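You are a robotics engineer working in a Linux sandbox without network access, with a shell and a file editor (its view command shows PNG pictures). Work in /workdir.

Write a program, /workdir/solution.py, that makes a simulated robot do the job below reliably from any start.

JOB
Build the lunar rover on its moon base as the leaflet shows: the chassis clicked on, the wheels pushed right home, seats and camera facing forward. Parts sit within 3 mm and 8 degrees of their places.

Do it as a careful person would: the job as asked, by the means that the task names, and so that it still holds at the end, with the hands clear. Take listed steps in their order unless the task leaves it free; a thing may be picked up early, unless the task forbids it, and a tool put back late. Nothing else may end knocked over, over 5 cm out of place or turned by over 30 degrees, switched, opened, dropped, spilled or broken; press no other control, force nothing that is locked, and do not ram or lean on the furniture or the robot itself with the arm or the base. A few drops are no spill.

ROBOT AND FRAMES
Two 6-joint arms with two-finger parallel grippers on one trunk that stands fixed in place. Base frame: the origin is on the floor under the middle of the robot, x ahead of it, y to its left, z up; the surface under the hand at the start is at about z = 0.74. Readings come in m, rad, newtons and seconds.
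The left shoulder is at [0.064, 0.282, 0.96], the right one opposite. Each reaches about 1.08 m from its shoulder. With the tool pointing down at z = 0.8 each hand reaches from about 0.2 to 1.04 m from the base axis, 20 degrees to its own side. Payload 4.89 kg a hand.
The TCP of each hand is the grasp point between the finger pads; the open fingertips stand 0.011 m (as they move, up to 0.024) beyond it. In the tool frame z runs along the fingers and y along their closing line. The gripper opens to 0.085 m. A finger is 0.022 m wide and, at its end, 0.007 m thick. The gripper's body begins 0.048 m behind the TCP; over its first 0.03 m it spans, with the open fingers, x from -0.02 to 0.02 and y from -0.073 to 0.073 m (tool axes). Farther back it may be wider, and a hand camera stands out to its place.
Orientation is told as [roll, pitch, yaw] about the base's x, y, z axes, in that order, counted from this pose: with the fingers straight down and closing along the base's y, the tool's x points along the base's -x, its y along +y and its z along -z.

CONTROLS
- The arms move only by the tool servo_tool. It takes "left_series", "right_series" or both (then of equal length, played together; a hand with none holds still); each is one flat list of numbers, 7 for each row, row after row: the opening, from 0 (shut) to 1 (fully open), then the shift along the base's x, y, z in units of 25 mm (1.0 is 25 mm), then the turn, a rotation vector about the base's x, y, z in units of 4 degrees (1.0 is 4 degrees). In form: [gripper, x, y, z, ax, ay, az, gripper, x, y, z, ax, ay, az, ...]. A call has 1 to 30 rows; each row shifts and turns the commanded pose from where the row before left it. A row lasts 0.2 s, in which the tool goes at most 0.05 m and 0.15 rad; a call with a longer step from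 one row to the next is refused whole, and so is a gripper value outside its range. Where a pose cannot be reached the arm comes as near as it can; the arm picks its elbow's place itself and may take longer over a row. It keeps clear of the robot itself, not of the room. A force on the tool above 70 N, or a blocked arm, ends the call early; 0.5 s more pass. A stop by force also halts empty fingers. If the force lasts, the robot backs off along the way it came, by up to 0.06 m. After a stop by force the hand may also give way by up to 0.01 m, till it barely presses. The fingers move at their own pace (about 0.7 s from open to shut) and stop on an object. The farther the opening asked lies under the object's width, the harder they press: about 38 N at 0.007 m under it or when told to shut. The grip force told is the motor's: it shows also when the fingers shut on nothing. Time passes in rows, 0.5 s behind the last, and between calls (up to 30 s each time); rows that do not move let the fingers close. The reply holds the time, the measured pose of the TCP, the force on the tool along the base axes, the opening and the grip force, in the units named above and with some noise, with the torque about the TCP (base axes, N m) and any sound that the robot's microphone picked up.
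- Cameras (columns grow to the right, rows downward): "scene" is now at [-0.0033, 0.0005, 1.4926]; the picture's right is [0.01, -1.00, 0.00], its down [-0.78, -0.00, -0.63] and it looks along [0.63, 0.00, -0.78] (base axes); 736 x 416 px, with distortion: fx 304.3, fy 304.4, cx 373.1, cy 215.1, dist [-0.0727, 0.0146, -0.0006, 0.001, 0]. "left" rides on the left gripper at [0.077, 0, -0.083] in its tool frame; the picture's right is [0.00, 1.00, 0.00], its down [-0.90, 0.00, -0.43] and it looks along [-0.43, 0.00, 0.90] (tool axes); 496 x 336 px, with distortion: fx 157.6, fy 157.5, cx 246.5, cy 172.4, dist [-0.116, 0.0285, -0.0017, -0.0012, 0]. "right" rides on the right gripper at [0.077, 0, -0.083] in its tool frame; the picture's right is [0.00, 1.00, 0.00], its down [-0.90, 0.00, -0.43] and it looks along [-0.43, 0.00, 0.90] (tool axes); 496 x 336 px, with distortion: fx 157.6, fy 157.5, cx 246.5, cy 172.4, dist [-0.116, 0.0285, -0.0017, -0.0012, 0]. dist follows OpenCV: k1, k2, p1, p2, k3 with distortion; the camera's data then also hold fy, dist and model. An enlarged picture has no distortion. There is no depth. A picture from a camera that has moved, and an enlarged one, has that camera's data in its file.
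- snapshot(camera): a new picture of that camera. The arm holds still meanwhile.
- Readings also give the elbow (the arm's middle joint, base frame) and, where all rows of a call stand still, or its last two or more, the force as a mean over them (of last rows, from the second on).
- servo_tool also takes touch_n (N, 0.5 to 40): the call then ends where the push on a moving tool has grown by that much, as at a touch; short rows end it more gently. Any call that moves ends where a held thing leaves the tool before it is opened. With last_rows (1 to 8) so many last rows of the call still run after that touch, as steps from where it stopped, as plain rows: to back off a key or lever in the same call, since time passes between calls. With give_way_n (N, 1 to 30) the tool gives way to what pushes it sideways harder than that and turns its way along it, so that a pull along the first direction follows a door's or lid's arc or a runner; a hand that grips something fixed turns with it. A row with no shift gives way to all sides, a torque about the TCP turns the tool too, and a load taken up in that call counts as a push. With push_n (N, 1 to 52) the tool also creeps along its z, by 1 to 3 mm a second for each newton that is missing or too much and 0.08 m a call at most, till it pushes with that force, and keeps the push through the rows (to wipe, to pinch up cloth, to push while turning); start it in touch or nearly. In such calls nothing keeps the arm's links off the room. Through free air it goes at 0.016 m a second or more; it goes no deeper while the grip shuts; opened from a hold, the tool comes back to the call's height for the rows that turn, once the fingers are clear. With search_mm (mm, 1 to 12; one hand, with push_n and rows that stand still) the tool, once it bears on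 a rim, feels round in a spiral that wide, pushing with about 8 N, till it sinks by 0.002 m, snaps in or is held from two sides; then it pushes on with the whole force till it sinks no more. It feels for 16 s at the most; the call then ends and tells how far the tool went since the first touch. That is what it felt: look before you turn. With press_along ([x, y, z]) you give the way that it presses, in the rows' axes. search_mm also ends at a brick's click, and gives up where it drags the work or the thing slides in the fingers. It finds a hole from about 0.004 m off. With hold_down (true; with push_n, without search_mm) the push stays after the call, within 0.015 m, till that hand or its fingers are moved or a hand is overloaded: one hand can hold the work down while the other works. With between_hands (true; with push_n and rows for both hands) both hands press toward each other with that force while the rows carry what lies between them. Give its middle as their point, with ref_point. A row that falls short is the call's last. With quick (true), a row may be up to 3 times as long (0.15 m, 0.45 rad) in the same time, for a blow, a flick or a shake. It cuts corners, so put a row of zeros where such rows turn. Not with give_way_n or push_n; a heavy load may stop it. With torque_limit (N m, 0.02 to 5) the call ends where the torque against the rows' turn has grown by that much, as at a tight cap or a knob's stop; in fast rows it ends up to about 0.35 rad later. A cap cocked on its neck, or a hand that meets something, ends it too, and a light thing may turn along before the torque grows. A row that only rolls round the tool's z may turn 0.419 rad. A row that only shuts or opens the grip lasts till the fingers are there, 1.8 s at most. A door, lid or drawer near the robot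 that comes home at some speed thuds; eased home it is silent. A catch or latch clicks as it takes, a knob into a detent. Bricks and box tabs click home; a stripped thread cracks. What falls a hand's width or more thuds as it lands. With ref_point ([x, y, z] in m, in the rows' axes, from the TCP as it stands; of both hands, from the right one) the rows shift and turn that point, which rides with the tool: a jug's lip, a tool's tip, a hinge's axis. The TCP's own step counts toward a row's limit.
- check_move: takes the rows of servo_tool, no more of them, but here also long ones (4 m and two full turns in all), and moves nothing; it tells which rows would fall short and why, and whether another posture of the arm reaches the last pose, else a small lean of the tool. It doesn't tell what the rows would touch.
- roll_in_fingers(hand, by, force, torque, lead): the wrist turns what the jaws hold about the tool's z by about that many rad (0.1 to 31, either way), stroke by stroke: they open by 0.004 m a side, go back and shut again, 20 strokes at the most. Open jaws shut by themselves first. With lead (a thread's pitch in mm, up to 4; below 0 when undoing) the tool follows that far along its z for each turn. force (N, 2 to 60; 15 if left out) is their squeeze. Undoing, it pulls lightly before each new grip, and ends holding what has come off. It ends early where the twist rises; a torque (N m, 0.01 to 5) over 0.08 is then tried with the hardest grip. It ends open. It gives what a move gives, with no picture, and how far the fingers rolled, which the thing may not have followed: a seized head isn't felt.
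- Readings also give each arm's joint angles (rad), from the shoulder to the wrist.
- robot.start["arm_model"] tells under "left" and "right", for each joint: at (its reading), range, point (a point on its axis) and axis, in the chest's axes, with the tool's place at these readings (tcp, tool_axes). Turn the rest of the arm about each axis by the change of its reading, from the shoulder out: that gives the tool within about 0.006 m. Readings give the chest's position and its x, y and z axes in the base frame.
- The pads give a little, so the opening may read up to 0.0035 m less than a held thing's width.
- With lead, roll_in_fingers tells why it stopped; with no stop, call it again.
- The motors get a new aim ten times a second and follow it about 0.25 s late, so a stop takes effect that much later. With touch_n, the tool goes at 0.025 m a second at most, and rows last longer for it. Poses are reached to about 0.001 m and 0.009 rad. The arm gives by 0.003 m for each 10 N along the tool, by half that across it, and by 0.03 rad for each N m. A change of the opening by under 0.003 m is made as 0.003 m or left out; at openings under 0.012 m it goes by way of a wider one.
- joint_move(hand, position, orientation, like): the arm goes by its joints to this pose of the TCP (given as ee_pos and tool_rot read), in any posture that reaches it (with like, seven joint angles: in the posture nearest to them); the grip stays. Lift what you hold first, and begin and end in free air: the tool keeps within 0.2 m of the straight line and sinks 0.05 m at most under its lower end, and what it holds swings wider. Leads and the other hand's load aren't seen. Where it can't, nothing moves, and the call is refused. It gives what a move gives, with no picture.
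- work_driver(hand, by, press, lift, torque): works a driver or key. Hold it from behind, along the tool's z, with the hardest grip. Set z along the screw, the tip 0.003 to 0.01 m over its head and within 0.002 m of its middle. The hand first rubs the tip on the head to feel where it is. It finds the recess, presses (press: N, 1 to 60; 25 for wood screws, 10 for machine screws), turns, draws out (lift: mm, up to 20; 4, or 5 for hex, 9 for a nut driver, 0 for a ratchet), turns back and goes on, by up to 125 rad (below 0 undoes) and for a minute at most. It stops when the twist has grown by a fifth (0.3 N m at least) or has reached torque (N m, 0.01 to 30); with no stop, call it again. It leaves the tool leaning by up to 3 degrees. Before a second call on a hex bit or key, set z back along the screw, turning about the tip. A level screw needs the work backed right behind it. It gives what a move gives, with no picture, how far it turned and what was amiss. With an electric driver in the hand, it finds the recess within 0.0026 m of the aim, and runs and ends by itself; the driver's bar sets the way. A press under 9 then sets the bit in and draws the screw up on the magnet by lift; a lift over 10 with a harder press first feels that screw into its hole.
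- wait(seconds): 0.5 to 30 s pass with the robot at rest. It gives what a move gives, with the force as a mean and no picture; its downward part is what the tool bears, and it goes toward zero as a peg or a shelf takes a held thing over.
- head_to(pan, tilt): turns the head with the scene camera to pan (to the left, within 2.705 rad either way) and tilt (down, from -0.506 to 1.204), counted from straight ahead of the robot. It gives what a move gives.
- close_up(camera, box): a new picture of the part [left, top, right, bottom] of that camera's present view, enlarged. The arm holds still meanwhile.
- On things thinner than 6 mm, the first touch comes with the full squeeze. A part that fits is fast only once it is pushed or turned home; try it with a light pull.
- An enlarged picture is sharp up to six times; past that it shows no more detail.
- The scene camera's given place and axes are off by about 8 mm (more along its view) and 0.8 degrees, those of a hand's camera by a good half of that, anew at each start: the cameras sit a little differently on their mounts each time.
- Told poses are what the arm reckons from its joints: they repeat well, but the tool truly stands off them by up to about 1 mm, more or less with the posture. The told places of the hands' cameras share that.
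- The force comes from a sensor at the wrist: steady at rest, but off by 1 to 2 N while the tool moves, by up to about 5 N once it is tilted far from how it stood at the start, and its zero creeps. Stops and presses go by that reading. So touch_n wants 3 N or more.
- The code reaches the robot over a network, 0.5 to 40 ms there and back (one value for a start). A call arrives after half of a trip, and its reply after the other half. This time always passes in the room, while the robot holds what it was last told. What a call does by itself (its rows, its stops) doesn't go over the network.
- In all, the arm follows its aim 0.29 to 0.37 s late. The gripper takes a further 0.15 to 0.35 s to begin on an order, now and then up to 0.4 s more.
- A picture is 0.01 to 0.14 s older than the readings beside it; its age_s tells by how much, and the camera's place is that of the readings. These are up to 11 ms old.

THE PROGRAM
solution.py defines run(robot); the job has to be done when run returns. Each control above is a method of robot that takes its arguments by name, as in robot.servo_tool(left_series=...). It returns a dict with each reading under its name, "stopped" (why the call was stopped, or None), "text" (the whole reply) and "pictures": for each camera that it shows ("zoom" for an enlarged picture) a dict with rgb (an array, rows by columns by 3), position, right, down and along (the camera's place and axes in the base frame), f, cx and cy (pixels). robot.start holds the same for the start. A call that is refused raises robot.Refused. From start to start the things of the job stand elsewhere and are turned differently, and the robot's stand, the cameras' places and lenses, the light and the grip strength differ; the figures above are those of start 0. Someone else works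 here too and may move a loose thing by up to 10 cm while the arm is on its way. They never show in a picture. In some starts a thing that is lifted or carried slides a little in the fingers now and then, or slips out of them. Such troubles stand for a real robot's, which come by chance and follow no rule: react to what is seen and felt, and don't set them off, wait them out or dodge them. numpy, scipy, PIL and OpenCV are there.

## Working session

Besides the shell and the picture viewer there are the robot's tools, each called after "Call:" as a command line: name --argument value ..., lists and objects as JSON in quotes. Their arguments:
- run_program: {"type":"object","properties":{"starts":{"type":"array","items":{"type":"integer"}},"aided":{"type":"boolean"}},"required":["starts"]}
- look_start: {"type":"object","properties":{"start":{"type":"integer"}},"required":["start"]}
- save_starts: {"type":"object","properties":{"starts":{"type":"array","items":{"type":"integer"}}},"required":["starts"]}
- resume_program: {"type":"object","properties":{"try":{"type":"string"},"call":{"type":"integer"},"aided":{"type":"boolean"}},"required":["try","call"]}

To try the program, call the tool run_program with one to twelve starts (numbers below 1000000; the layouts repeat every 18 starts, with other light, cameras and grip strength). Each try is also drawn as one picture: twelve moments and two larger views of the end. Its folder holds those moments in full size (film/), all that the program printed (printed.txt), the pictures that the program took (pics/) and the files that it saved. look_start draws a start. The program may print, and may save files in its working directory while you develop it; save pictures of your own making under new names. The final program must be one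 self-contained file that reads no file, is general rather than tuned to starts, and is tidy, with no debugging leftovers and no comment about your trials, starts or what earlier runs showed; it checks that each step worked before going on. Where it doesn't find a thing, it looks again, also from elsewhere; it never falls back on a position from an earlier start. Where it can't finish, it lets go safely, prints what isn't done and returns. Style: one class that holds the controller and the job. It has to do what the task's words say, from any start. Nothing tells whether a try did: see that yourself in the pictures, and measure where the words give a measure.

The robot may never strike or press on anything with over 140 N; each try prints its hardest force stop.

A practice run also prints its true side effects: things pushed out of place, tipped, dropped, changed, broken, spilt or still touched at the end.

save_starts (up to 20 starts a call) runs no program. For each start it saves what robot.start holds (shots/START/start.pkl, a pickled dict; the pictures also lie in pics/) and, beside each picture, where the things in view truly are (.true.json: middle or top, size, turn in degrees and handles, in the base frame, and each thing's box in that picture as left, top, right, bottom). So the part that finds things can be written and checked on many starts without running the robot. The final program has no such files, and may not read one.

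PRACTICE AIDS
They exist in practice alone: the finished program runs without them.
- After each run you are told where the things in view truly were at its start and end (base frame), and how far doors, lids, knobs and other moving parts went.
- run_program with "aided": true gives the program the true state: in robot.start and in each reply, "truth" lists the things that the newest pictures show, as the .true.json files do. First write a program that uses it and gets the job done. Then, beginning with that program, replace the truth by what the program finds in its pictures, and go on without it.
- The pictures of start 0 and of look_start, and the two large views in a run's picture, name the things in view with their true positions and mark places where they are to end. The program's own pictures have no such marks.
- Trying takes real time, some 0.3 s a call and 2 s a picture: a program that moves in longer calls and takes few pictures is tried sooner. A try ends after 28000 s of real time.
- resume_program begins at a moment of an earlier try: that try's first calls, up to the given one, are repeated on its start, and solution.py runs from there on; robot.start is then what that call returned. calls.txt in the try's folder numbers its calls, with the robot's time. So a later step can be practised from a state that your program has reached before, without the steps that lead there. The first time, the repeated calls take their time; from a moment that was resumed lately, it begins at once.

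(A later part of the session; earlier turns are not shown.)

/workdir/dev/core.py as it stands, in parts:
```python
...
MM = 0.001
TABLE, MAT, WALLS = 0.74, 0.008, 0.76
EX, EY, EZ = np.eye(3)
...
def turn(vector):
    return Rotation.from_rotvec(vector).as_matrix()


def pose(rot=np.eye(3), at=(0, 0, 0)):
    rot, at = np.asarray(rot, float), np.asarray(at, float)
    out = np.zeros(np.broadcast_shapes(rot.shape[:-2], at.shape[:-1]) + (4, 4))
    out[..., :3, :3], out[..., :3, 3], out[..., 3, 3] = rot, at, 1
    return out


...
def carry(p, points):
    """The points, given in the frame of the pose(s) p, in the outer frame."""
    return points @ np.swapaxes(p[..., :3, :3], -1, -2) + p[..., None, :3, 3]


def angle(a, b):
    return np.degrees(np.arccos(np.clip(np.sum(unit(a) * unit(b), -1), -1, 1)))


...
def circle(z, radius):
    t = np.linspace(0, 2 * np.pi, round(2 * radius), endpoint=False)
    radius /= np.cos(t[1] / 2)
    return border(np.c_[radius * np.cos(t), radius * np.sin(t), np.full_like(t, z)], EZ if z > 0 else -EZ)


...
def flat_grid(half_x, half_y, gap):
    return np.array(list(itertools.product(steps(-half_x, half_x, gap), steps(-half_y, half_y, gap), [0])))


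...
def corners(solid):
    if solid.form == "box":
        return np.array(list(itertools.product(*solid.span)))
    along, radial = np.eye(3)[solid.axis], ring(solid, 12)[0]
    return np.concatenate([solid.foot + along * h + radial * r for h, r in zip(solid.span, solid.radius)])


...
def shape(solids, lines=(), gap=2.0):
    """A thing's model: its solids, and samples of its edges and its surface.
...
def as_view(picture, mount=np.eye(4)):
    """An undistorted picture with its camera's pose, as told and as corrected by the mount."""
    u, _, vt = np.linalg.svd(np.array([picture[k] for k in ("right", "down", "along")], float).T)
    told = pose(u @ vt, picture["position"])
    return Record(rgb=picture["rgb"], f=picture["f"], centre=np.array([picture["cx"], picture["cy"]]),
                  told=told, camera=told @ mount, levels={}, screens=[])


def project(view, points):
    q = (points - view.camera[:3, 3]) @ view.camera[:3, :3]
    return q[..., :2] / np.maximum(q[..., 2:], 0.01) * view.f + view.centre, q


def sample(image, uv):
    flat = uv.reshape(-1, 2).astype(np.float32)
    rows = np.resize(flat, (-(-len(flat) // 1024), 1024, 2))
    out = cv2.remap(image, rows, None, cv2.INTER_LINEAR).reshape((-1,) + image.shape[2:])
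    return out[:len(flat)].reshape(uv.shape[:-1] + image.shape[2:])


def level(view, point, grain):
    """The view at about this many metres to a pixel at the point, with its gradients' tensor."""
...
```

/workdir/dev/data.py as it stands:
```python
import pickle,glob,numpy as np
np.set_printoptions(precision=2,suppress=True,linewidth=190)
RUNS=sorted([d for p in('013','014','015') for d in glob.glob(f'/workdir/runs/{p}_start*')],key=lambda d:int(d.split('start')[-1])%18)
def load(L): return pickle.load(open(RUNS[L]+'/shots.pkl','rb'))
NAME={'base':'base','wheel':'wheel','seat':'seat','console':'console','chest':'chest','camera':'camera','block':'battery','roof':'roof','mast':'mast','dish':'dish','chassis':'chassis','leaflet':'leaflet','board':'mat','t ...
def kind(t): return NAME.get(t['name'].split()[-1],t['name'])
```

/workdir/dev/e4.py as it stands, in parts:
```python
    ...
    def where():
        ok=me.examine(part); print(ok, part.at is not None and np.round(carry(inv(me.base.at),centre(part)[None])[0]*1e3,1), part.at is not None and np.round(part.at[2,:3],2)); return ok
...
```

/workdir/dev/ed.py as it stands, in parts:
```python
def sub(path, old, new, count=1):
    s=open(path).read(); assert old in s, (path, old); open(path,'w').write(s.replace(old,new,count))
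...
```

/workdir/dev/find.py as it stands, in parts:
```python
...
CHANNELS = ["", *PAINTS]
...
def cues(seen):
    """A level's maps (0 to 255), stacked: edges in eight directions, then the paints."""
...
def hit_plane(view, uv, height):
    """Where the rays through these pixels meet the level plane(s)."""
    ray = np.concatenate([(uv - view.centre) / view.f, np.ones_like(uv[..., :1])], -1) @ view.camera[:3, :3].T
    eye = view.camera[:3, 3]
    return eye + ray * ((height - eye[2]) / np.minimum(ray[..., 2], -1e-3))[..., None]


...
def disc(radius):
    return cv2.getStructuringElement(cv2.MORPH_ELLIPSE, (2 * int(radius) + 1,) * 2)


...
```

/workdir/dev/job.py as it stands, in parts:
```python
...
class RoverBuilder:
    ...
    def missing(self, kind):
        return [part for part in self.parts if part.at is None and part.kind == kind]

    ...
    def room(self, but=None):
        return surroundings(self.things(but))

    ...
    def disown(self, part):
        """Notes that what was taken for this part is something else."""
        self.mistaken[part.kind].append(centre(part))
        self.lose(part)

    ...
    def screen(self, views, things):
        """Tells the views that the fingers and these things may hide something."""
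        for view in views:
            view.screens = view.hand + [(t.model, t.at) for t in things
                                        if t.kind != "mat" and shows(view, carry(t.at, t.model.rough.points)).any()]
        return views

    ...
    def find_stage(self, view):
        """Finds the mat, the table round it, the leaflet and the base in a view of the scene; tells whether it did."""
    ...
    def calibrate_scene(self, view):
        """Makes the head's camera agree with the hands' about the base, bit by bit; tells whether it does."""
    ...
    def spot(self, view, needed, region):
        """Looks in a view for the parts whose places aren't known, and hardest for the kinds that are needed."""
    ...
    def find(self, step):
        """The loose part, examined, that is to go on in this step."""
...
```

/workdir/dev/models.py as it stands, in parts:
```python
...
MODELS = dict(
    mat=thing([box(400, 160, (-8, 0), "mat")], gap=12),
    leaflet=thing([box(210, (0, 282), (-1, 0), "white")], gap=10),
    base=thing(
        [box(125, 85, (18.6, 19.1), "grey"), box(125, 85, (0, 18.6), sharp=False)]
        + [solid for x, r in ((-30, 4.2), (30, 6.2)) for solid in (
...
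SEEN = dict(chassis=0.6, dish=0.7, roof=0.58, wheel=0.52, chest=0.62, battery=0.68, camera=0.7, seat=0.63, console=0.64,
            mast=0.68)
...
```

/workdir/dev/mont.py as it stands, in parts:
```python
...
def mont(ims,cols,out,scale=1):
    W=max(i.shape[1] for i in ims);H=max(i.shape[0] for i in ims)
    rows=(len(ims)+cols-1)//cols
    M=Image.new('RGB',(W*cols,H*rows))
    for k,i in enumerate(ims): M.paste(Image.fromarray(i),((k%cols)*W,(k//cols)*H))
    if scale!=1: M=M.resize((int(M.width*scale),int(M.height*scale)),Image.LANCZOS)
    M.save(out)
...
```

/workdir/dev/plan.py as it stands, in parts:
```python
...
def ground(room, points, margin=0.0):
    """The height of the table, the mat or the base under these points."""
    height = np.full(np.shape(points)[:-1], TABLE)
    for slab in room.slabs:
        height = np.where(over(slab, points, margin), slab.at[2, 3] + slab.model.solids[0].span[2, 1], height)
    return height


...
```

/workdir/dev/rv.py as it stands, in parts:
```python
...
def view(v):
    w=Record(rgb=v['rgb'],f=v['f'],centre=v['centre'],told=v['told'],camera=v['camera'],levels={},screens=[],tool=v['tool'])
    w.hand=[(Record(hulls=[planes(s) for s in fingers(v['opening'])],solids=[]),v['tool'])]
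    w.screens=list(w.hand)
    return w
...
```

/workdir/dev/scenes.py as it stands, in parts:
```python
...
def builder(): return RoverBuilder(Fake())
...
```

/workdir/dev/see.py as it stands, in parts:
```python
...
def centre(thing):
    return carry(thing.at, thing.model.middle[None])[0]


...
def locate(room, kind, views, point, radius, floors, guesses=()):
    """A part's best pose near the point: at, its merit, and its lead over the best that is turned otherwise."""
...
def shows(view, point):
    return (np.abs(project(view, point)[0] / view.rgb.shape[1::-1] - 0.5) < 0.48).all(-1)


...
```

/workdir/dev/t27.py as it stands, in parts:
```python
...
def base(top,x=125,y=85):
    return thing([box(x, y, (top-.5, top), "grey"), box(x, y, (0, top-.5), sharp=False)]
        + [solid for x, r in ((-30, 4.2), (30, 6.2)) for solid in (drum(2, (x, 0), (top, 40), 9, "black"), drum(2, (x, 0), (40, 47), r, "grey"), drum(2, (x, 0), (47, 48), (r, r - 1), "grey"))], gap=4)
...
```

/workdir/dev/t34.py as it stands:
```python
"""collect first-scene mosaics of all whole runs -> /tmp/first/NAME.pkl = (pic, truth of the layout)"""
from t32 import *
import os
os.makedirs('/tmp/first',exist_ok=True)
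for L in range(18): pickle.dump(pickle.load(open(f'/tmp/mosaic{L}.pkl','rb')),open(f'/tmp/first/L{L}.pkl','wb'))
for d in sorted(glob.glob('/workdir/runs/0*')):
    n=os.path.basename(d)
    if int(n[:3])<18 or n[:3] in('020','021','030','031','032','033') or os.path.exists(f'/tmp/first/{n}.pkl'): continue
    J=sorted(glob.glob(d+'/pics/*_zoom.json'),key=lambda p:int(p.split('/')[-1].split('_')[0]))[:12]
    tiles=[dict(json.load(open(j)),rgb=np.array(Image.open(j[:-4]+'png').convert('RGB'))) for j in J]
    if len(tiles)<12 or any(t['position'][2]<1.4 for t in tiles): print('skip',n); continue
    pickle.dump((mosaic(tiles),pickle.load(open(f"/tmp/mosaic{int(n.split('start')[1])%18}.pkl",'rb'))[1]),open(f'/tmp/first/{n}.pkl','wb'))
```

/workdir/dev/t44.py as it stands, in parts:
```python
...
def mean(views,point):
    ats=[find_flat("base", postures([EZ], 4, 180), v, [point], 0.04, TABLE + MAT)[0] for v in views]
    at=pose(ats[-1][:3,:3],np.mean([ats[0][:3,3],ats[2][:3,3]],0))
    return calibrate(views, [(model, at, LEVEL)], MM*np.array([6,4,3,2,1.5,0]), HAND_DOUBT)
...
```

View /tmp/o.png

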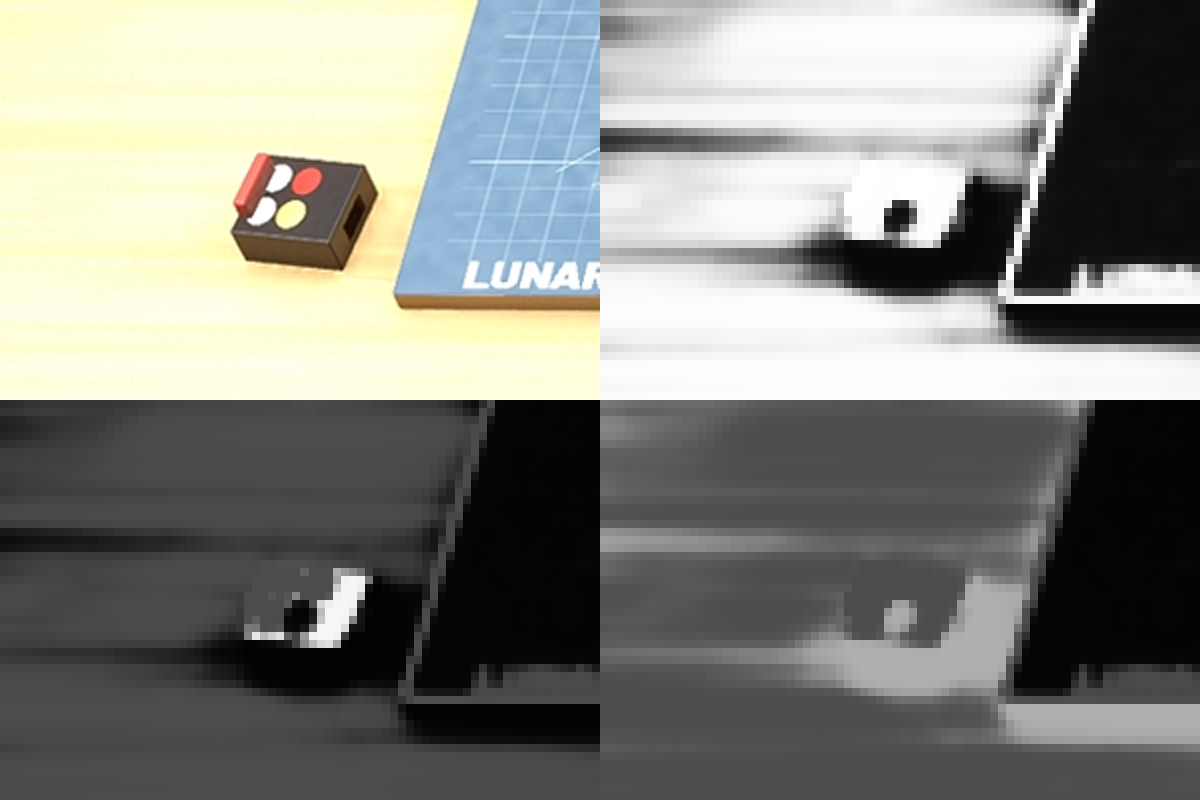

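```bash
cd /workdir/dev; cat t32.py | head -30; grep -n "first" *.py | grep -i "tmp/first" | head; ls ../shots | wc -l; sed -n 1,140p core.py
```

```text
from rv import *
import scenes,json,time
from PIL import Image
from scenes import builder
np.set_printoptions(precision=3,suppress=True)
def pics(run):
    d=f'/workdir/runs/{run}'
    calls=[int(l.split()[0]) for l in open(d+'/calls.txt') if 'close_up' in l]
    P=sorted(glob.glob(d+'/pics/*zoom*.png'),key=lambda p:int(p.split('/')[-1].split('_')[0]))
    D=dict(zip(calls,P)); return lambda c: dict(json.load(open(D[c][:-3]+'json')),rgb=np.array(Image.open(D[c]).convert('RGB')))
if __name__=='__main__':
    get=pics('034_start2025')
    first=[int(l.split()[0]) for l in open('/workdir/runs/034_start2025/calls.txt') if 'close_up' in l][:12]
    me=builder(); v=as_view(mosaic([get(c) for c in first])); v.hand=[]; me.find_stage(v)
    me.base.at=pose(turn([0,0,np.radians(-88.7)]),[.693,-.028,.748]); me.calibrate_scene(v)
    pic=mosaic([get(c) for c in range(485,497)])
    v=as_view(pic,me.scene_mount); v.hand=[]; me.find_stage(v)
    for p,s in zip(me.parts[:12],STEPS[:12]): p.at=me.base.at@s.home; p.step=s
    me.screen([v],me.things()); M=MODELS['mast']; true=np.array([.733,-.229,.756])
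    S=spots(M,v,TABLE+MAT,me.bench); print(len(S),S[:8],np.linalg.norm((S-true)[:,:2],axis=1).argmin(),np.linalg.norm((S-true)[:,:2],axis=1).min())
    room=me.room()
    for p in (true,hit_plane(v,project(v,true)[0],.748+M.middle[2])):
        f=locate(room,'mast',[v],p,.02,[.748]); print(f.merit,centre(f),angle(f.at[:3,2],EZ))
    uv=project(v,true)[0].astype(int); crop=v.rgb[uv[1]-100:uv[1]+100,uv[0]-150:uv[0]+150]
    L=level(v,true,2*min(M.grain,2*MM)); c=cues(L); u=project(L,true)[0].astype(int); k=v.f/L.f; a,b=int(100/k),int(150/k)
    ims=[cv2.resize(crop,(600,400),interpolation=cv2.INTER_CUBIC)]+[cv2.resize(np.dstack([c[8+CHANNELS.index(n)][u[1]-a:u[1]+a,u[0]-b:u[0]+b]]*3),(600,400),interpolation=cv2.INTER_NEAREST) for n in ('','grey','mat')]
    mont(ims,2,'/tmp/o.png'); print(crop[95:105,145:155].reshape(-1,3).mean(0),crop[:20,:20].reshape(-1,3).mean(0))
    hv=[as_view(get(c)) for c in (480,482)]
    for r in (.02,.04):
      for p in (np.array([.711,-.254,.783]),true):
t34.py:1:"""collect first-scene mosaics of all whole runs -> /tmp/first/NAME.pkl = (pic, truth of the layout)"""
t34.py:4:os.makedirs('/tmp/first',exist_ok=True)
t34.py:5:for L in range(18): pickle.dump(pickle.load(open(f'/tmp/mosaic{L}.pkl','rb')),open(f'/tmp/first/L{L}.pkl','wb'))
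t34.py:8:    if int(n[:3])<18 or n[:3] in('020','021','030','031','032','033') or os.path.exists(f'/tmp/first/{n}.pkl'): continue
t34.py:12:    pickle.dump((mosaic(tiles),pickle.load(open(f"/tmp/mosaic{int(n.split('start')[1])%18}.pkl",'rb'))[1]),open(f'/tmp/first/{n}.pkl','wb'))
t35.py:6:names=sorted(n[:-4] for n in os.listdir('/tmp/first'))[shard::2] if len(sys.argv)<5 else sys.argv[4:]
t35.py:12:    pic,tr=pickle.load(open(f'/tmp/first/{n}.pkl','rb'))
t42.py:4:pic,tr=pickle.load(open(f'/tmp/first/{sys.argv[1]}.pkl','rb')); print([t for t in tr if kind(t) in('base','mat')])
30
"""Builds the lunar rover on its moon base.

The kit's parts are known by their shapes and paints. The head's camera finds them, the hands' cameras place them
closely, and each is gripped gently, pushed home by feel and looked at again before the next one is taken.
Poses are 4 x 4 matrices in the robot's base frame, in metres; most functions also take stacks of them.
"""
import collections
import contextlib
import functools
import itertools
from types import SimpleNamespace as Record

import cv2
import numpy as np
from scipy.spatial import KDTree
from scipy.spatial.transform import Rotation

MM = 0.001
TABLE, MAT, WALLS = 0.74, 0.008, 0.76
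EX, EY, EZ = np.eye(3)
SIDES = (-1, 1)
ANYHOW = np.eye(6)
LEVEL = ANYHOW[[0, 1, 5]]


# ---------------------------------------------------------------- poses

def unit(v):
    return v / (np.linalg.norm(v, axis=-1, keepdims=True) + 1e-12)


def turn(vector):
    return Rotation.from_rotvec(vector).as_matrix()


def pose(rot=np.eye(3), at=(0, 0, 0)):
    rot, at = np.asarray(rot, float), np.asarray(at, float)
    out = np.zeros(np.broadcast_shapes(rot.shape[:-2], at.shape[:-1]) + (4, 4))
    out[..., :3, :3], out[..., :3, 3], out[..., 3, 3] = rot, at, 1
    return out


def shift(*at):
    return pose(at=at if len(at) == 3 else at[0])


def inv(p):
    return np.linalg.inv(p)


def carry(p, points):
    """The points, given in the frame of the pose(s) p, in the outer frame."""
    return points @ np.swapaxes(p[..., :3, :3], -1, -2) + p[..., None, :3, 3]


def angle(a, b):
    return np.degrees(np.arccos(np.clip(np.sum(unit(a) * unit(b), -1), -1, 1)))


# ---------------------------------------------------------------- shapes (given in mm)

def box(x, y, z, paint="", bevel=0.0, sharp=True):
    """A block; a single figure reaches to both sides. Only a sharp solid's edges are looked for."""
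    span = np.array([(-s, s) if np.isscalar(s) else sorted(s) for s in (x, y, z)]) * MM
    return Record(form="box", span=span, paint=paint, bevel=bevel * MM, sharp=sharp)


def drum(axis, centre, span, radius, paint="", sharp=True):
    """A cylinder or cone along an axis; centre holds its other two coordinates."""
    foot = np.insert(np.array(centre, float), axis, 0) * MM
    return Record(form="drum", axis=axis, foot=foot, span=np.array(span) * MM,
                  radius=np.resize(radius, 2) * MM, paint=paint, sharp=sharp)


def border(polygon, normal):
    """The printed lines round a polygon on a face with this normal."""
    return [(a, b, normal) for a, b in zip(polygon, np.roll(polygon, -1, 0))]


def frame(x, y, z, normal):
    return border([(-x, -y, z), (x, -y, z), (x, y, z), (-x, y, z)], normal)


def cell(x, y, half_x, half_y, z):
    """The middles of the four borders of a printed cell."""
    return ([((x + side * half_x, y - 1, z), (x + side * half_x, y + 1, z), EZ) for side in SIDES]
            + [((x - 1, y + side * half_y, z), (x + 1, y + side * half_y, z), EZ) for side in SIDES])


def circle(z, radius):
    t = np.linspace(0, 2 * np.pi, round(2 * radius), endpoint=False)
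    radius /= np.cos(t[1] / 2)
    return border(np.c_[radius * np.cos(t), radius * np.sin(t), np.full_like(t, z)], EZ if z > 0 else -EZ)


def steps(a, b, gap):
    """The middles of the equal pieces, about gap long, of the way from a to b."""
    count = max(1, round(np.linalg.norm(np.subtract(b, a)) / gap))
    return a + np.multiply.outer((np.arange(count) + 0.5) / count, np.subtract(b, a))


def flat_grid(half_x, half_y, gap):
    return np.array(list(itertools.product(steps(-half_x, half_x, gap), steps(-half_y, half_y, gap), [0])))


def ring(solid, count):
    """Radial and tangent directions round a drum."""
    u, v = np.roll(np.eye(3), -solid.axis - 1, 0)[:2]
    t = (np.arange(count)[:, None] + 0.5) * 2 * np.pi / count
    return u * np.cos(t) + v * np.sin(t), v * np.cos(t) - u * np.sin(t)


def planes(solid):
    """Outward normals and offsets of the planes that bound a solid."""
    if solid.form == "box":
        return np.r_[-np.eye(3), np.eye(3)], np.r_[-solid.span[:, 0], solid.span[:, 1]]
    along, radial = np.eye(3)[solid.axis], ring(solid, 12)[0]
    side = unit(radial - along * np.diff(solid.radius) / np.diff(solid.span))
    rim = solid.foot + along * solid.span[0] + radial * solid.radius[0]
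    return np.r_[side, [-along, along]], np.r_[np.sum(side * rim, 1), -solid.span[0], solid.span[1]]


def corners(solid):
    if solid.form == "box":
        return np.array(list(itertools.product(*solid.span)))
    along, radial = np.eye(3)[solid.axis], ring(solid, 12)[0]
    return np.concatenate([solid.foot + along * h + radial * r for h, r in zip(solid.span, solid.radius)])


def solid_edges(solid, gap):
    """Rows of: point, tangent, the two faces' normals, rounding radius, side (for a drum's limbs)."""
    if solid.form == "box":
        inner = solid.span + [solid.bevel, -solid.bevel]
        for k, i, j in itertools.product(range(3), (0, 1), (0, 1)):
            a, b = (k + 1) % 3, (k + 2) % 3
            ends = np.zeros((2, 3))
            ends[:, k], ends[:, a], ends[:, b] = inner[k], inner[a, i], inner[b, j]
            for p in steps(*ends, gap):
                yield *p, *np.eye(3)[k], *np.eye(3)[a] * (2 * i - 1), *np.eye(3)[b] * (2 * j - 1), solid.bevel, 0
        return
```

```bash
cd /workdir/dev; export PYTHONPATH=.:$PYTHONPATH; python t34.py 2>&1 | tail -3; ls /tmp/first | wc -l
cat > t50.py <<'E'
"""calibrate all first scenes -> /tmp/sc2/NAME.pkl=(pic,mount,base,truth); prints exposure"""
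from t32 import *
from data import kind
import sys,os
os.makedirs('/tmp/sc2',exist_ok=True)
for n in sorted(n[:-4] for n in os.listdir('/tmp/first'))[int(sys.argv[1])::2]:
    if os.path.exists(f'/tmp/sc2/{n}.pkl'): continue
    pic,tr=pickle.load(open(f'/tmp/first/{n}.pkl','rb'))
    t=next(t for t in tr if kind(t)=='base'); at=pose(turn([0,0,np.radians(t['yaw'])]),np.array(t['centre'])-[0,0,.024])
    me=builder(); v=as_view(pic); v.hand=[]
    if not me.find_stage(v): print(n,'NO STAGE'); continue
    me.base.at=at
    if not me.calibrate_scene(v): print(n,'NO CAL'); continue
    pickle.dump((pic,me.scene_mount,at,tr),open(f'/tmp/sc2/{n}.pkl','wb'))
    g=carry(me.mat.at,np.array([(x,y,-MAT) for x in np.r_[-.55:-.42:.01,.42:.55:.01] for y in np.r_[-.18:.18:.02]])); g=g[shows(v,g)]
    c=sample(v.rgb,project(v,g)[0]); m=sample(v.rgb,project(v,carry(me.mat.at,flat_grid(.38,.14,.02)))[0])
    print(n,'table',np.median(c,0).round(),'p90',np.percentile(c,90,0).round(),'mat',np.median(m,0).round(),flush=True)
E
(OMP_NUM_THREADS=1 timeout 570 python t50.py 0 > /tmp/a.txt 2>&1 & OMP_NUM_THREADS=1 timeout 570 python t50.py 1 > /tmp/b.txt 2>&1; wait); cat /tmp/a.txt /tmp/b.txt | sed 's/\.//g' | awk '{print}' | sort -t'[' -k4 -n | sed 's/  */ /g' | awk 'NR<=8||NR>=80||NR%12==0||/NO/'
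```

```text
skip 023_start84
99
036_start2022 table [133 116 78] p90 [202 191 144] mat [ 72 101 129]
028_start151 table [146 118 74] p90 [219 185 125] mat [ 73 94 114]
022_start82 table [160 124 80] p90 [219 185 131] mat [ 76 92 109]
L5 table [153 122 79] p90 [234 203 145] mat [ 76 93 114]
025_start111 table [141 116 78] p90 [222 189 136] mat [ 77 101 127]
029_start167 table [139 110 69] p90 [231 193 128] mat [ 78 101 117]
029_start170 table [146 118 79] p90 [225 196 143] mat [ 78 104 130]
026_start124 table [135 110 68] p90 [215 188 131] mat [ 81 104 120]
022_start81 table [174 149 102] p90 [255 241 180] mat [ 86 118 152]
018_start0 table [176 145 98] p90 [250 229 175] mat [ 92 118 146]
027_start141 table [181 142 98] p90 [255 222 170] mat [ 95 119 150]
029_start165 table [173 134 82] p90 [255 217 151] mat [ 98 120 138]
022_start90 table [180 139 82] p90 [255 231 161] mat [102 124 134]
037_start3013 table [192 154 103] p90 [249 234 179] mat [104 128 144]
025_start114 table [208 172 120] p90 [250 246 203] mat [107 139 166]
026_start120 table [201 155 99] p90 [255 244 177] mat [107 130 152]
034_start2027 table [196 159 104] p90 [255 247 184] mat [107 136 160]
022_start83 table [188 152 98] p90 [255 240 178] mat [108 134 158]
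025_start110 table [198 159 103] p90 [253 245 191] mat [108 136 158]
034_start2033 table [175 138 90] p90 [254 238 179] mat [108 133 148]
L16 table [184 157 100] p90 [255 254 188] mat [108 142 168]
L8 table [182 144 93] p90 [254 227 162] mat [108 135 159]
035_start2017 table [205 161 100] p90 [255 255 193] mat [109 132 155]
L7 table [192 149 91] p90 [255 247 180] mat [110 134 156]
034_start2023 table [198 158 100] p90 [255 255 189] mat [112 136 160]
025_start109 table [201 166 107] p90 [255 255 196] mat [113 146 167]
022_start87 table [196 155 103] p90 [255 252 187] mat [114 141 165]
019_start4 table [193 157 101] p90 [255 240 176] mat [115 144 163]
022_start85 table [210 167 108] p90 [255 255 204] mat [115 144 162]
L0 table [204 157 99] p90 [255 252 179] mat [119 146 171]
029_start164 table [217 169 108] p90 [255 255 199] mat [120 147 175]
037_start3006 table [215 171 115] p90 [255 254 207] mat [124 152 172]
037_start3017 table [214 174 111] p90 [255 255 217] mat [128 160 182]
036_start2026 table [254 224 154] p90 [255 255 255] mat [132 174 203]
```

```bash
cd /workdir/dev; export PYTHONPATH=.:$PYTHONPATH; sed -n 140,300p core.py | grep -n "def level" -A32; cat ed.py; cat /tmp/e.py | head
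```

```text
124:def level(view, point, grain):
125-    """The view at about this many metres to a pixel at the point, with its gradients' tensor."""
126-    native = project(view, point)[1][2] / view.f
127-    scale = 2 ** (max(0, round(2 * np.log2(max(grain / native, 0.1)))) / 2)
128-    if scale not in view.levels:
129-        image = cv2.resize(view.rgb, None, fx=1 / scale, fy=1 / scale, interpolation=cv2.INTER_AREA)
130-        tensor = np.zeros((*image.shape[:2], 4), np.float32)
131-        for colour in cv2.split(image):
132-            smooth = cv2.GaussianBlur(np.float32(colour), (0, 0), 0.9 if scale == 1 else 0.6)
133-            gx, gy = (cv2.Scharr(smooth, cv2.CV_32F, dx, 1 - dx) / 32 for dx in (1, 0))
134-            for k, (a, b) in enumerate(((gx, gx), (gx, gy), (gy, gy), (smooth, 1))):
135-                tensor[..., k] += a * b / 3
136-        view.levels[scale] = Record(image=image, tensor=tensor, f=view.f / scale,
137-                                    centre=(view.centre + 0.5) / scale - 0.5, stack=[])
138-    return Record(**vars(view.levels[scale]), camera=view.camera, screens=view.screens)
139-
140-
141-def edge_strength(tensor, normal):
142-    """The gradient across an edge with this normal, and how surely (0 to 1) such an edge is there."""
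143-    nx, ny = normal[..., 0], normal[..., 1]
144-    across = np.maximum(tensor[..., 0] * nx * nx + 2 * tensor[..., 1] * nx * ny + tensor[..., 2] * ny * ny, 0)
145-    aligned = across / (tensor[..., 0] + tensor[..., 2] + 1e-3)
146-    floor = (0.9 + 0.018 * tensor[..., 3]) ** 2
147-    return np.sqrt(across), across / (across + floor) * aligned ** 4
148-
149-
150-def in_picture(view, uv):
151-    return ((uv > 3) & (uv < np.array(view.tensor.shape[1::-1]) - 4)).all(-1)
152-
153-
154-def unscreened(view, points):
155-    """Which of the points no other known thing hides."""
156-    free = np.ones(points.shape[:-1], bool)
def sub(path, old, new, count=1):
    s=open(path).read(); assert old in s, (path, old); open(path,'w').write(s.replace(old,new,count))
def between(path, start, end, new):
    s=open(path).read(); a=s.index(start); b=s.index(end,a); open(path,'w').write(s[:a]+new+s[b:])
from ed import *
sub('see.py','radius, floor, ways=LEVEL):','radius, floor):')
sub('see.py','[model.grain, model.grain / 3], ways)','[model.grain, model.grain / 3], LEVEL)')
```

```bash
cd /workdir/dev; export PYTHONPATH=.:$PYTHONPATH
cat > t51.py <<'E'
"""rank of the true parts among the spots; args: shard gain variant..."""
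from t32 import *
from data import kind
import sys,os,find,collections
def stage(n,gain=1.):
    pic,mount,base,tr=pickle.load(open(f'/tmp/sc2/{n}.pkl','rb'))
    me=builder(); me.base=Record(kind='base',model=MODELS['base'],at=base); me.scene_mount=mount; me.calibrated=True
    c=f'/tmp/sc2/{n}.stage'
    if not os.path.exists(c):
        v=as_view(pic,mount); v.hand=[]; me.find_stage(v); pickle.dump((me.mat.at,me.mat.woodwork,me.bench,me.table,me.leaflet and me.leaflet.at),open(c,'wb'))
    m,w,me.bench,me.table,l=pickle.load(open(c,'rb')); me.mat=Record(kind='mat',model=MODELS['mat'],at=m,woodwork=w)
    me.leaflet=None if l is None else Record(kind='leaflet',model=MODELS['leaflet'],at=l)
    pic=dict(pic,rgb=np.uint8(np.clip(pic['rgb']*gain,0,255))); v=as_view(pic,mount); v.hand=[]
    return me,v,tr
def variant(mode):
  def spots(model, view, floor, region):
    middle = hit_plane(view, np.array(view.rgb.shape[1::-1]) / 2, floor)
    seen = level(view, middle, 2 * min(model.grain, 2 * MM))
    things, own = cues(seen)[[8, 8 + CHANNELS.index(model.solids[0].paint)]] / np.float32(255)
    size = model.size * seen.f / project(seen, middle)[1][2]
    taken = cv2.morphologyEx(np.uint8(cv2.GaussianBlur(things, (0, 0), 2) > 0.4), cv2.MORPH_OPEN, disc(2 * size))
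    if mode!='old':
        around = cv2.medianBlur(seen.image, 2 * int(min(3 * size,120)) + 1)
        odd = np.clip(np.abs(np.log((seen.image + 20.) / (around + 20.))).max(2) / 0.15 - 0.5, 0, 1).astype(np.float32)
    if mode=='untake': k=np.where(cv2.dilate(taken,disc(2)),odd,1); things=things*k; own=own*k; taken*=0
    if mode=='all': things=things*odd; own=own*odd; taken*=0
    for other, at in view.screens:
        for solid in other.solids:
            cv2.fillConvexPoly(taken, cv2.convexHull(project(seen, carry(at, corners(solid)))[0].astype(np.int32)), 1)
    table = cv2.fillConvexPoly(np.zeros_like(taken), cv2.convexHull(project(seen, region)[0].astype(np.int32)), 1)
    free = table > cv2.dilate(taken, disc(2))
    response = cv2.GaussianBlur(own * free, (0, 0), 0.5 * size)
    response -= 0.3 * cv2.GaussianBlur(things * free, (0, 0), 1.5 * size)
    peaks = np.argwhere((response == cv2.dilate(response, disc(0.7 * size))) & (response > 0.03))
    peaks = peaks[np.argsort(-response[tuple(peaks.T)])]
    return hit_plane(seen, peaks[:, ::-1], floor + model.middle[2])
  return find.spots if mode=='cur' else spots
if __name__=='__main__':
  shard,gain=int(sys.argv[1]),float(sys.argv[2]); out=collections.defaultdict(list)
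  for n in sorted(n[:-4] for n in os.listdir('/tmp/sc2') if n.endswith('pkl'))[shard::2]:
    me,v,tr=stage(n,gain); me.screen([v],me.things())
    for mode in sys.argv[3:]:
      for k in SEEN:
        M=MODELS[k]; S=variant(mode)(M,v,TABLE+MAT,me.bench); T=[t for t in tr if kind(t)==k]
        for t in T:
            p=hit_plane(v,project(v,np.array(t['centre']))[0],TABLE+MAT+M.middle[2]); d=np.linalg.norm((S-p)[:,:2],axis=1)
            r=np.nonzero(d<max(.02,M.size))[0]; out[mode].append((n,k,r[0]-len(T)+1 if len(r) else 99))
  pickle.dump(out,open(f'/tmp/r{shard}.pkl','wb'))
E
cat > t51s.sh <<'E'
#!/bin/bash
(OMP_NUM_THREADS=1 timeout 570 python t51.py 0 "$@" & OMP_NUM_THREADS=1 timeout 570 python t51.py 1 "$@"; wait)
python - <<'F'
import pickle,collections
a,b=(pickle.load(open(f'/tmp/r{k}.pkl','rb')) for k in (0,1))
for m in a:
    R=a[m]+b[m]; print(m,len(R),*[f'>{t}:{sum(r>t for _,_,r in R)}' for t in (0,2,6,12)],dict(collections.Counter(k for _,k,r in R if r>2)))
    print('   ',' '.join(f'{n[-9:]}:{k}:{r}' for n,k,r in R if r>6)[:700])
F
E
chmod +x t51s.sh; time ./t51s.sh 1 old untake all
```

```text
old 1386 >0:526 >2:369 >6:139 >12:37 {'dish': 53, 'camera': 99, 'console': 95, 'mast': 99, 'battery': 18, 'roof': 1, 'chassis': 1, 'seat': 3}
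    18_start0:mast:8 18_start3:console:99 18_start3:mast:9 19_start2:battery:99 19_start2:mast:99 19_start4:mast:12 19_start6:mast:10 2_start80:battery:99 2_start80:mast:12 2_start82:mast:8 2_start84:mast:10 2_start86:mast:11 2_start88:battery:99 2_start88:mast:10 2_start90:console:7 2_start90:mast:8 _start107:mast:8 4_start97:console:10 4_start97:mast:9 4_start99:mast:10 _start110:battery:99 _start110:mast:99 _start112:mast:12 _start114:mast:13 _start119:mast:8 _start122:mast:12 _start124:battery:99 _start124:mast:10 _start137:mast:8 _start140:mast:10 _start142:battery:99 _start142:mast:10 _start146:battery:99 _start146:mast:99 _start149:console:8 _start149:mast:13 _start153:mast:10 _start164:b
untake 1386 >0:553 >2:382 >6:144 >12:37 {'dish': 56, 'camera': 99, 'console': 95, 'mast': 99, 'seat': 10, 'battery': 18, 'roof': 4, 'chassis': 1}
    18_start0:mast:8 18_start3:console:99 18_start3:mast:9 19_start2:battery:99 19_start2:mast:9 19_start4:mast:12 19_start6:mast:10 2_start80:battery:99 2_start80:mast:12 2_start82:mast:10 2_start84:mast:10 2_start86:mast:11 2_start88:battery:99 2_start88:mast:10 2_start90:console:7 2_start90:mast:8 _start107:mast:8 4_start97:console:13 4_start97:mast:9 4_start99:camera:8 4_start99:mast:14 _start110:battery:99 _start110:mast:99 _start112:mast:12 _start114:mast:13 _start119:mast:8 _start122:mast:12 _start124:battery:99 _start124:mast:10 _start137:mast:8 _start140:mast:10 _start142:battery:99 _start142:mast:10 _start146:battery:99 _start146:mast:99 _start149:camera:8 _start149:console:11 _start14
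all 1386 >0:597 >2:388 >6:159 >12:44 {'dish': 50, 'camera': 83, 'console': 95, 'mast': 99, 'seat': 8, 'battery': 18, 'chassis': 30, 'roof': 5}
    18_start0:mast:9 18_start3:console:99 18_start3:mast:10 19_start2:battery:99 19_start2:mast:9 19_start4:chassis:99 19_start4:mast:11 19_start6:mast:9 2_start80:battery:99 2_start80:mast:11 2_start82:mast:10 2_start84:mast:9 2_start86:mast:9 2_start88:battery:99 2_start88:mast:10 2_start90:mast:9 _start107:chassis:99 _start107:mast:8 4_start97:console:12 4_start97:mast:9 4_start99:camera:8 4_start99:mast:14 _start110:battery:99 _start110:mast:99 _start112:mast:10 _start114:mast:12 _start119:chassis:99 _start119:mast:8 _start122:mast:10 _start124:battery:99 _start124:mast:10 _start137:chassis:99 _start137:mast:8 _start140:mast:10 _start142:battery:99 _start142:mast:10 _start146:battery:99 _sta
real	1m7.354s
user	2m3.264s
sys	0m6.458s
```

```bash
cd /workdir/dev; export PYTHONPATH=.:$PYTHONPATH
cat > t52.py <<'E'
"""full spot on first scenes; args: gain mode names..."""
from t51 import *
import job
def go(n,gain,mode):
    me,v,tr=stage(n,gain); F=[]
    def loc(*a,**k): F.append(locate(*a,**k)); return F[-1]
    job.locate=loc; job.spots=variant(mode); t0=time.time(); me.spot(v,[],me.bench); line=''
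    def bad(p):
        c=centre(p); return min(np.linalg.norm(t['centre']-c) for t in tr if kind(t)==p.kind)*1e3
    for p in me.parts:
        if p.at is not None and bad(p)>14: line+=f'[{p.kind} false {next(f.merit for f in F if f.at is p.at):.2f}] '; me.disown(p)
    for k in SEEN:
        for _ in range(3):
            if me.missing(k):
                line+=f'[{k} needed] '; me.spot(v,[k],me.bench)
                for p in me.parts:
                    if p.at is not None and bad(p)>14: line+=f'[{p.kind} false {next(f.merit for f in F if f.at is p.at):.2f}] '; me.disown(p)
        if me.missing(k): line+=f'[{k} MISSING] '
    print(n,gain,mode,len(F),f'{time.time()-t0:.0f}s',line,flush=True)
if __name__=='__main__':
    for n in sys.argv[3:]: go(n,float(sys.argv[1]),sys.argv[2])
E
python - <<'E'
import pickle
from data import kind
import numpy as np
for L in range(18):
    tr=pickle.load(open(f'/tmp/mosaic{L}.pkl','rb'))[1]; m=next(t for t in tr if kind(t)=='mat')
    print(L,[ (kind(t),round(t['centre'][1]-m['centre'][1],2)) for t in tr if kind(t) not in('mat','leaflet','base') and (abs(t['centre'][1]-m['centre'][1])>.39 or abs(t['centre'][0]-m['centre'][0])>.15)])
E
(OMP_NUM_THREADS=1 timeout 560 python t52.py 1.3 old L{0..17} > /tmp/a.txt 2>&1 & OMP_NUM_THREADS=1 timeout 560 python t52.py 1.3 untake L{0..17} > /tmp/b.txt 2>&1; wait); cat /tmp/a.txt /tmp/b.txt
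```

```text
L0 1.3 old 198 138s [wheel false 0.54] [roof false 0.63] [roof needed] [roof false 0.67] [roof needed] [roof false 0.47] [roof needed] [roof false 0.47] [roof MISSING] 
L1 1.3 old 34 14s 
L2 1.3 old 42 17s 
L3 1.3 old 46 18s 
L4 1.3 old 38 15s 
L5 1.3 old 34 14s 
L6 1.3 old 34 13s 
L7 1.3 old 99 41s [console needed] [console needed] [console needed] [console MISSING] 
L8 1.3 old 69 30s [dish needed] 
L9 1.3 old 209 78s [mast false 0.80] [mast needed] [mast false 0.83] [mast needed] [mast false 0.70] [mast needed] [mast false 0.75] [mast MISSING] 
L10 1.3 old 44 20s 
L11 1.3 old 48 22s 
L0 1.3 untake 193 135s [wheel false 0.54] [roof false 0.63] [roof needed] [roof false 0.67] [roof needed] [roof false 0.47] [roof needed] [roof false 0.47] [roof MISSING] 
L1 1.3 untake 34 14s 
L2 1.3 untake 42 18s 
L3 1.3 untake 46 19s 
L4 1.3 untake 38 15s 
L5 1.3 untake 34 14s 
L6 1.3 untake 34 14s 
L7 1.3 untake 59 23s 
L8 1.3 untake 69 29s [dish needed] 
L9 1.3 untake 205 78s [mast false 0.80] [mast needed] [mast false 0.83] [mast needed] [mast false 0.70] [mast needed] [mast false 0.75] [mast MISSING] 
L10 1.3 untake 44 19s 
L11 1.3 untake 48 22s 
L12 1.3 untake 151 118s [chassis needed] [chassis false 0.68] [chassis needed] [chassis false 0.73] [chassis needed] [chassis false 0.75] [chassis MISSING] 
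L13 1.3 untake 34 16s Traceback (most recent call last):
  File "<stdin>", line 5, in <module>
StopIteration
```

```bash
cd /workdir/dev; export PYTHONPATH=.:$PYTHONPATH
cat > t53.py <<'E'
from t51 import *
ims=[]
for a in sys.argv[1:]:
    n,k,g=a.split(':'); me,v,tr=stage(n,float(g)); M=MODELS[k]; me.screen([v],me.things())
    for t in tr:
        if kind(t)==k:
            c=np.array(t['centre']); f=locate(me.room(),k,[v],c,max(.02,M.size),[ground(me.room(),c)])
            S=variant('untake')(M,v,TABLE+MAT,me.bench); d=np.linalg.norm((S-c)[:,:2],axis=1)
            print(a,c,centre(f),f'{f.merit:.2f}',angle(f.at[:3,2],EZ).round(),'spot',d.argmin(),d.min().round(3))
            uv=project(v,c)[0].astype(int); im=cv2.copyMakeBorder(v.rgb,200,200,200,200,0)[uv[1]+60:uv[1]+340,uv[0]:uv[0]+400]; ims.append(im)
mont(ims,3,'/tmp/o.png')
E
python t53.py L0:roof:1 L0:roof:1.3 L9:mast:1 L9:mast:1.3 L12:chassis:1 L12:chassis:1.3 L8:dish:1 L8:dish:1.3 L7:console:1.3
```

```text
L0:roof:1 [ 0.767 -0.307  0.755] [ 0.759 -0.303  0.77 ] 0.65 116.0 spot 0 0.004
L0:roof:1.3 [ 0.767 -0.307  0.755] [ 0.753 -0.315  0.765] 0.67 161.0 spot 0 0.004
L9:mast:1 [ 0.822 -0.384  0.748] [ 0.816 -0.384  0.751] 0.82 95.0 spot 11 0.06
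L9:mast:1.3 [ 0.822 -0.384  0.748] [ 0.816 -0.384  0.751] 0.82 95.0 spot 14 0.06
L12:chassis:1 [0.781 0.417 0.76 ] [0.776 0.416 0.763] 0.77 0.0 spot 0 0.017
L12:chassis:1.3 [0.781 0.417 0.76 ] [0.777 0.416 0.763] 0.73 0.0 spot 8 0.201
L8:dish:1 [ 0.473 -0.48   0.756] [ 0.474 -0.481  0.754] 0.71 46.0 spot 5 0.004
L8:dish:1.3 [ 0.473 -0.48   0.756] [ 0.474 -0.481  0.754] 0.72 46.0 spot 13 0.004
L7:console:1.3 [0.642 0.425 0.747] [0.635 0.421 0.755] 0.66 91.0 spot 13 0.011
```

View /tmp/o.png

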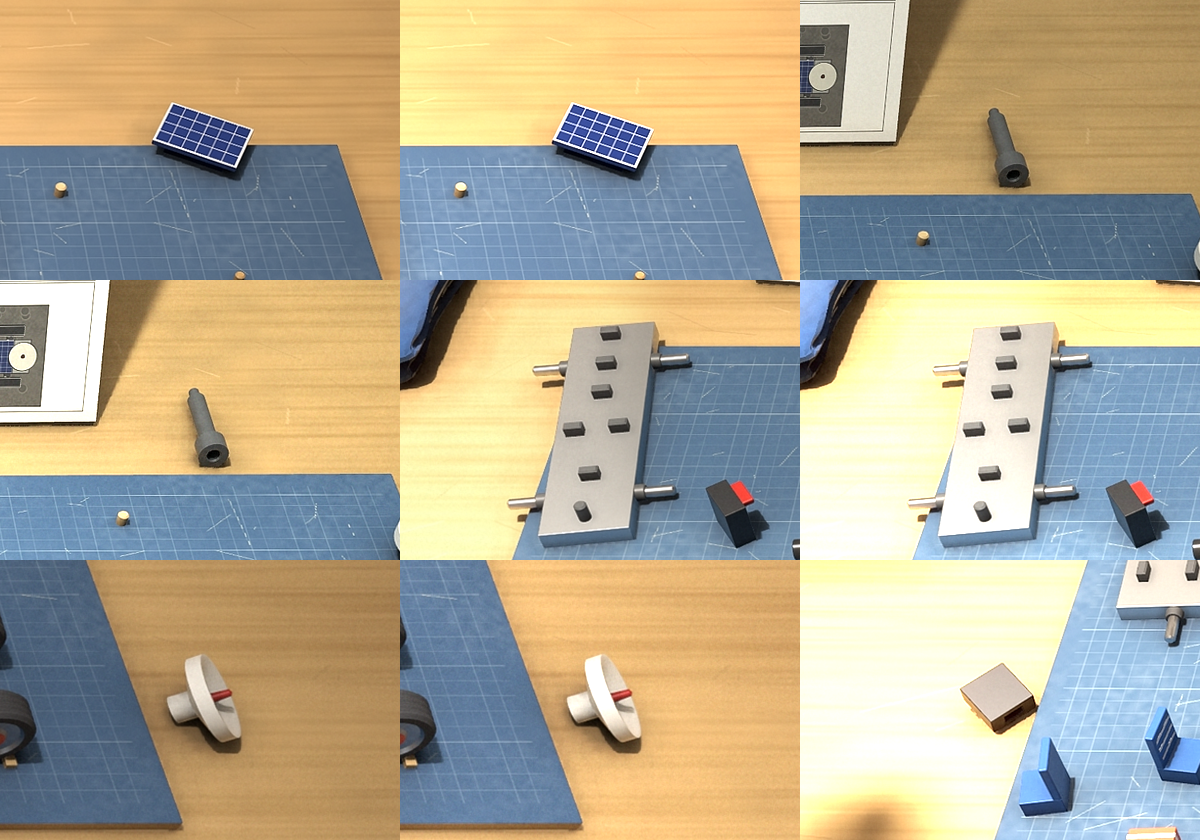

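```bash
cd /workdir/dev; export PYTHONPATH=.:$PYTHONPATH
python - <<'E'
from ed import *
sub('t51.py',"    size = model.size * seen.f","    if 'clip' in mode: lit=seen.image.mean(2)<238; things=things*lit; own=own*lit\n    size = model.size * seen.f")
sub('t51.py',"    if mode!='old':","    if 'untake' in mode or 'all' in mode:")
sub('t51.py',"if mode=='untake'","if 'untake' in mode")
sub('t51.py',"    peaks = np.argwhere(","    DBG[:]=[seen,things,own,free,response]\n    peaks = np.argwhere(")
sub('t51.py',"def variant","DBG=[]\ndef variant")
sub('t52.py',">14",">28",2)
E
cat > t54.py <<'E'
from t51 import *
ims=[]
for a in sys.argv[1:]:
    n,k,g,mode=a.split(':'); me,v,tr=stage(n,float(g)); M=MODELS[k]; me.screen([v],me.things())
    S=variant(mode)(M,v,TABLE+MAT,me.bench); seen,things,own,free,resp=DBG
    im=np.uint8(np.clip(np.dstack([own*free*255,things*255,resp*600]),0,255)).copy()
    for i,p in enumerate(project(seen,S)[0].astype(int)): cv2.putText(im,str(i),tuple(map(int,p)),0,.4,(255,255,255)); cv2.circle(im,tuple(map(int,p)),1,(255,0,255),-1)
    ims+=[cv2.resize(x,(800,400),interpolation=cv2.INTER_AREA) for x in (seen.image,im)]
mont(ims,2,'/tmp/o.png')
E
python t54.py L9:mast:1:clip L12:chassis:1.3:clip
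```

```text
(no output)
```

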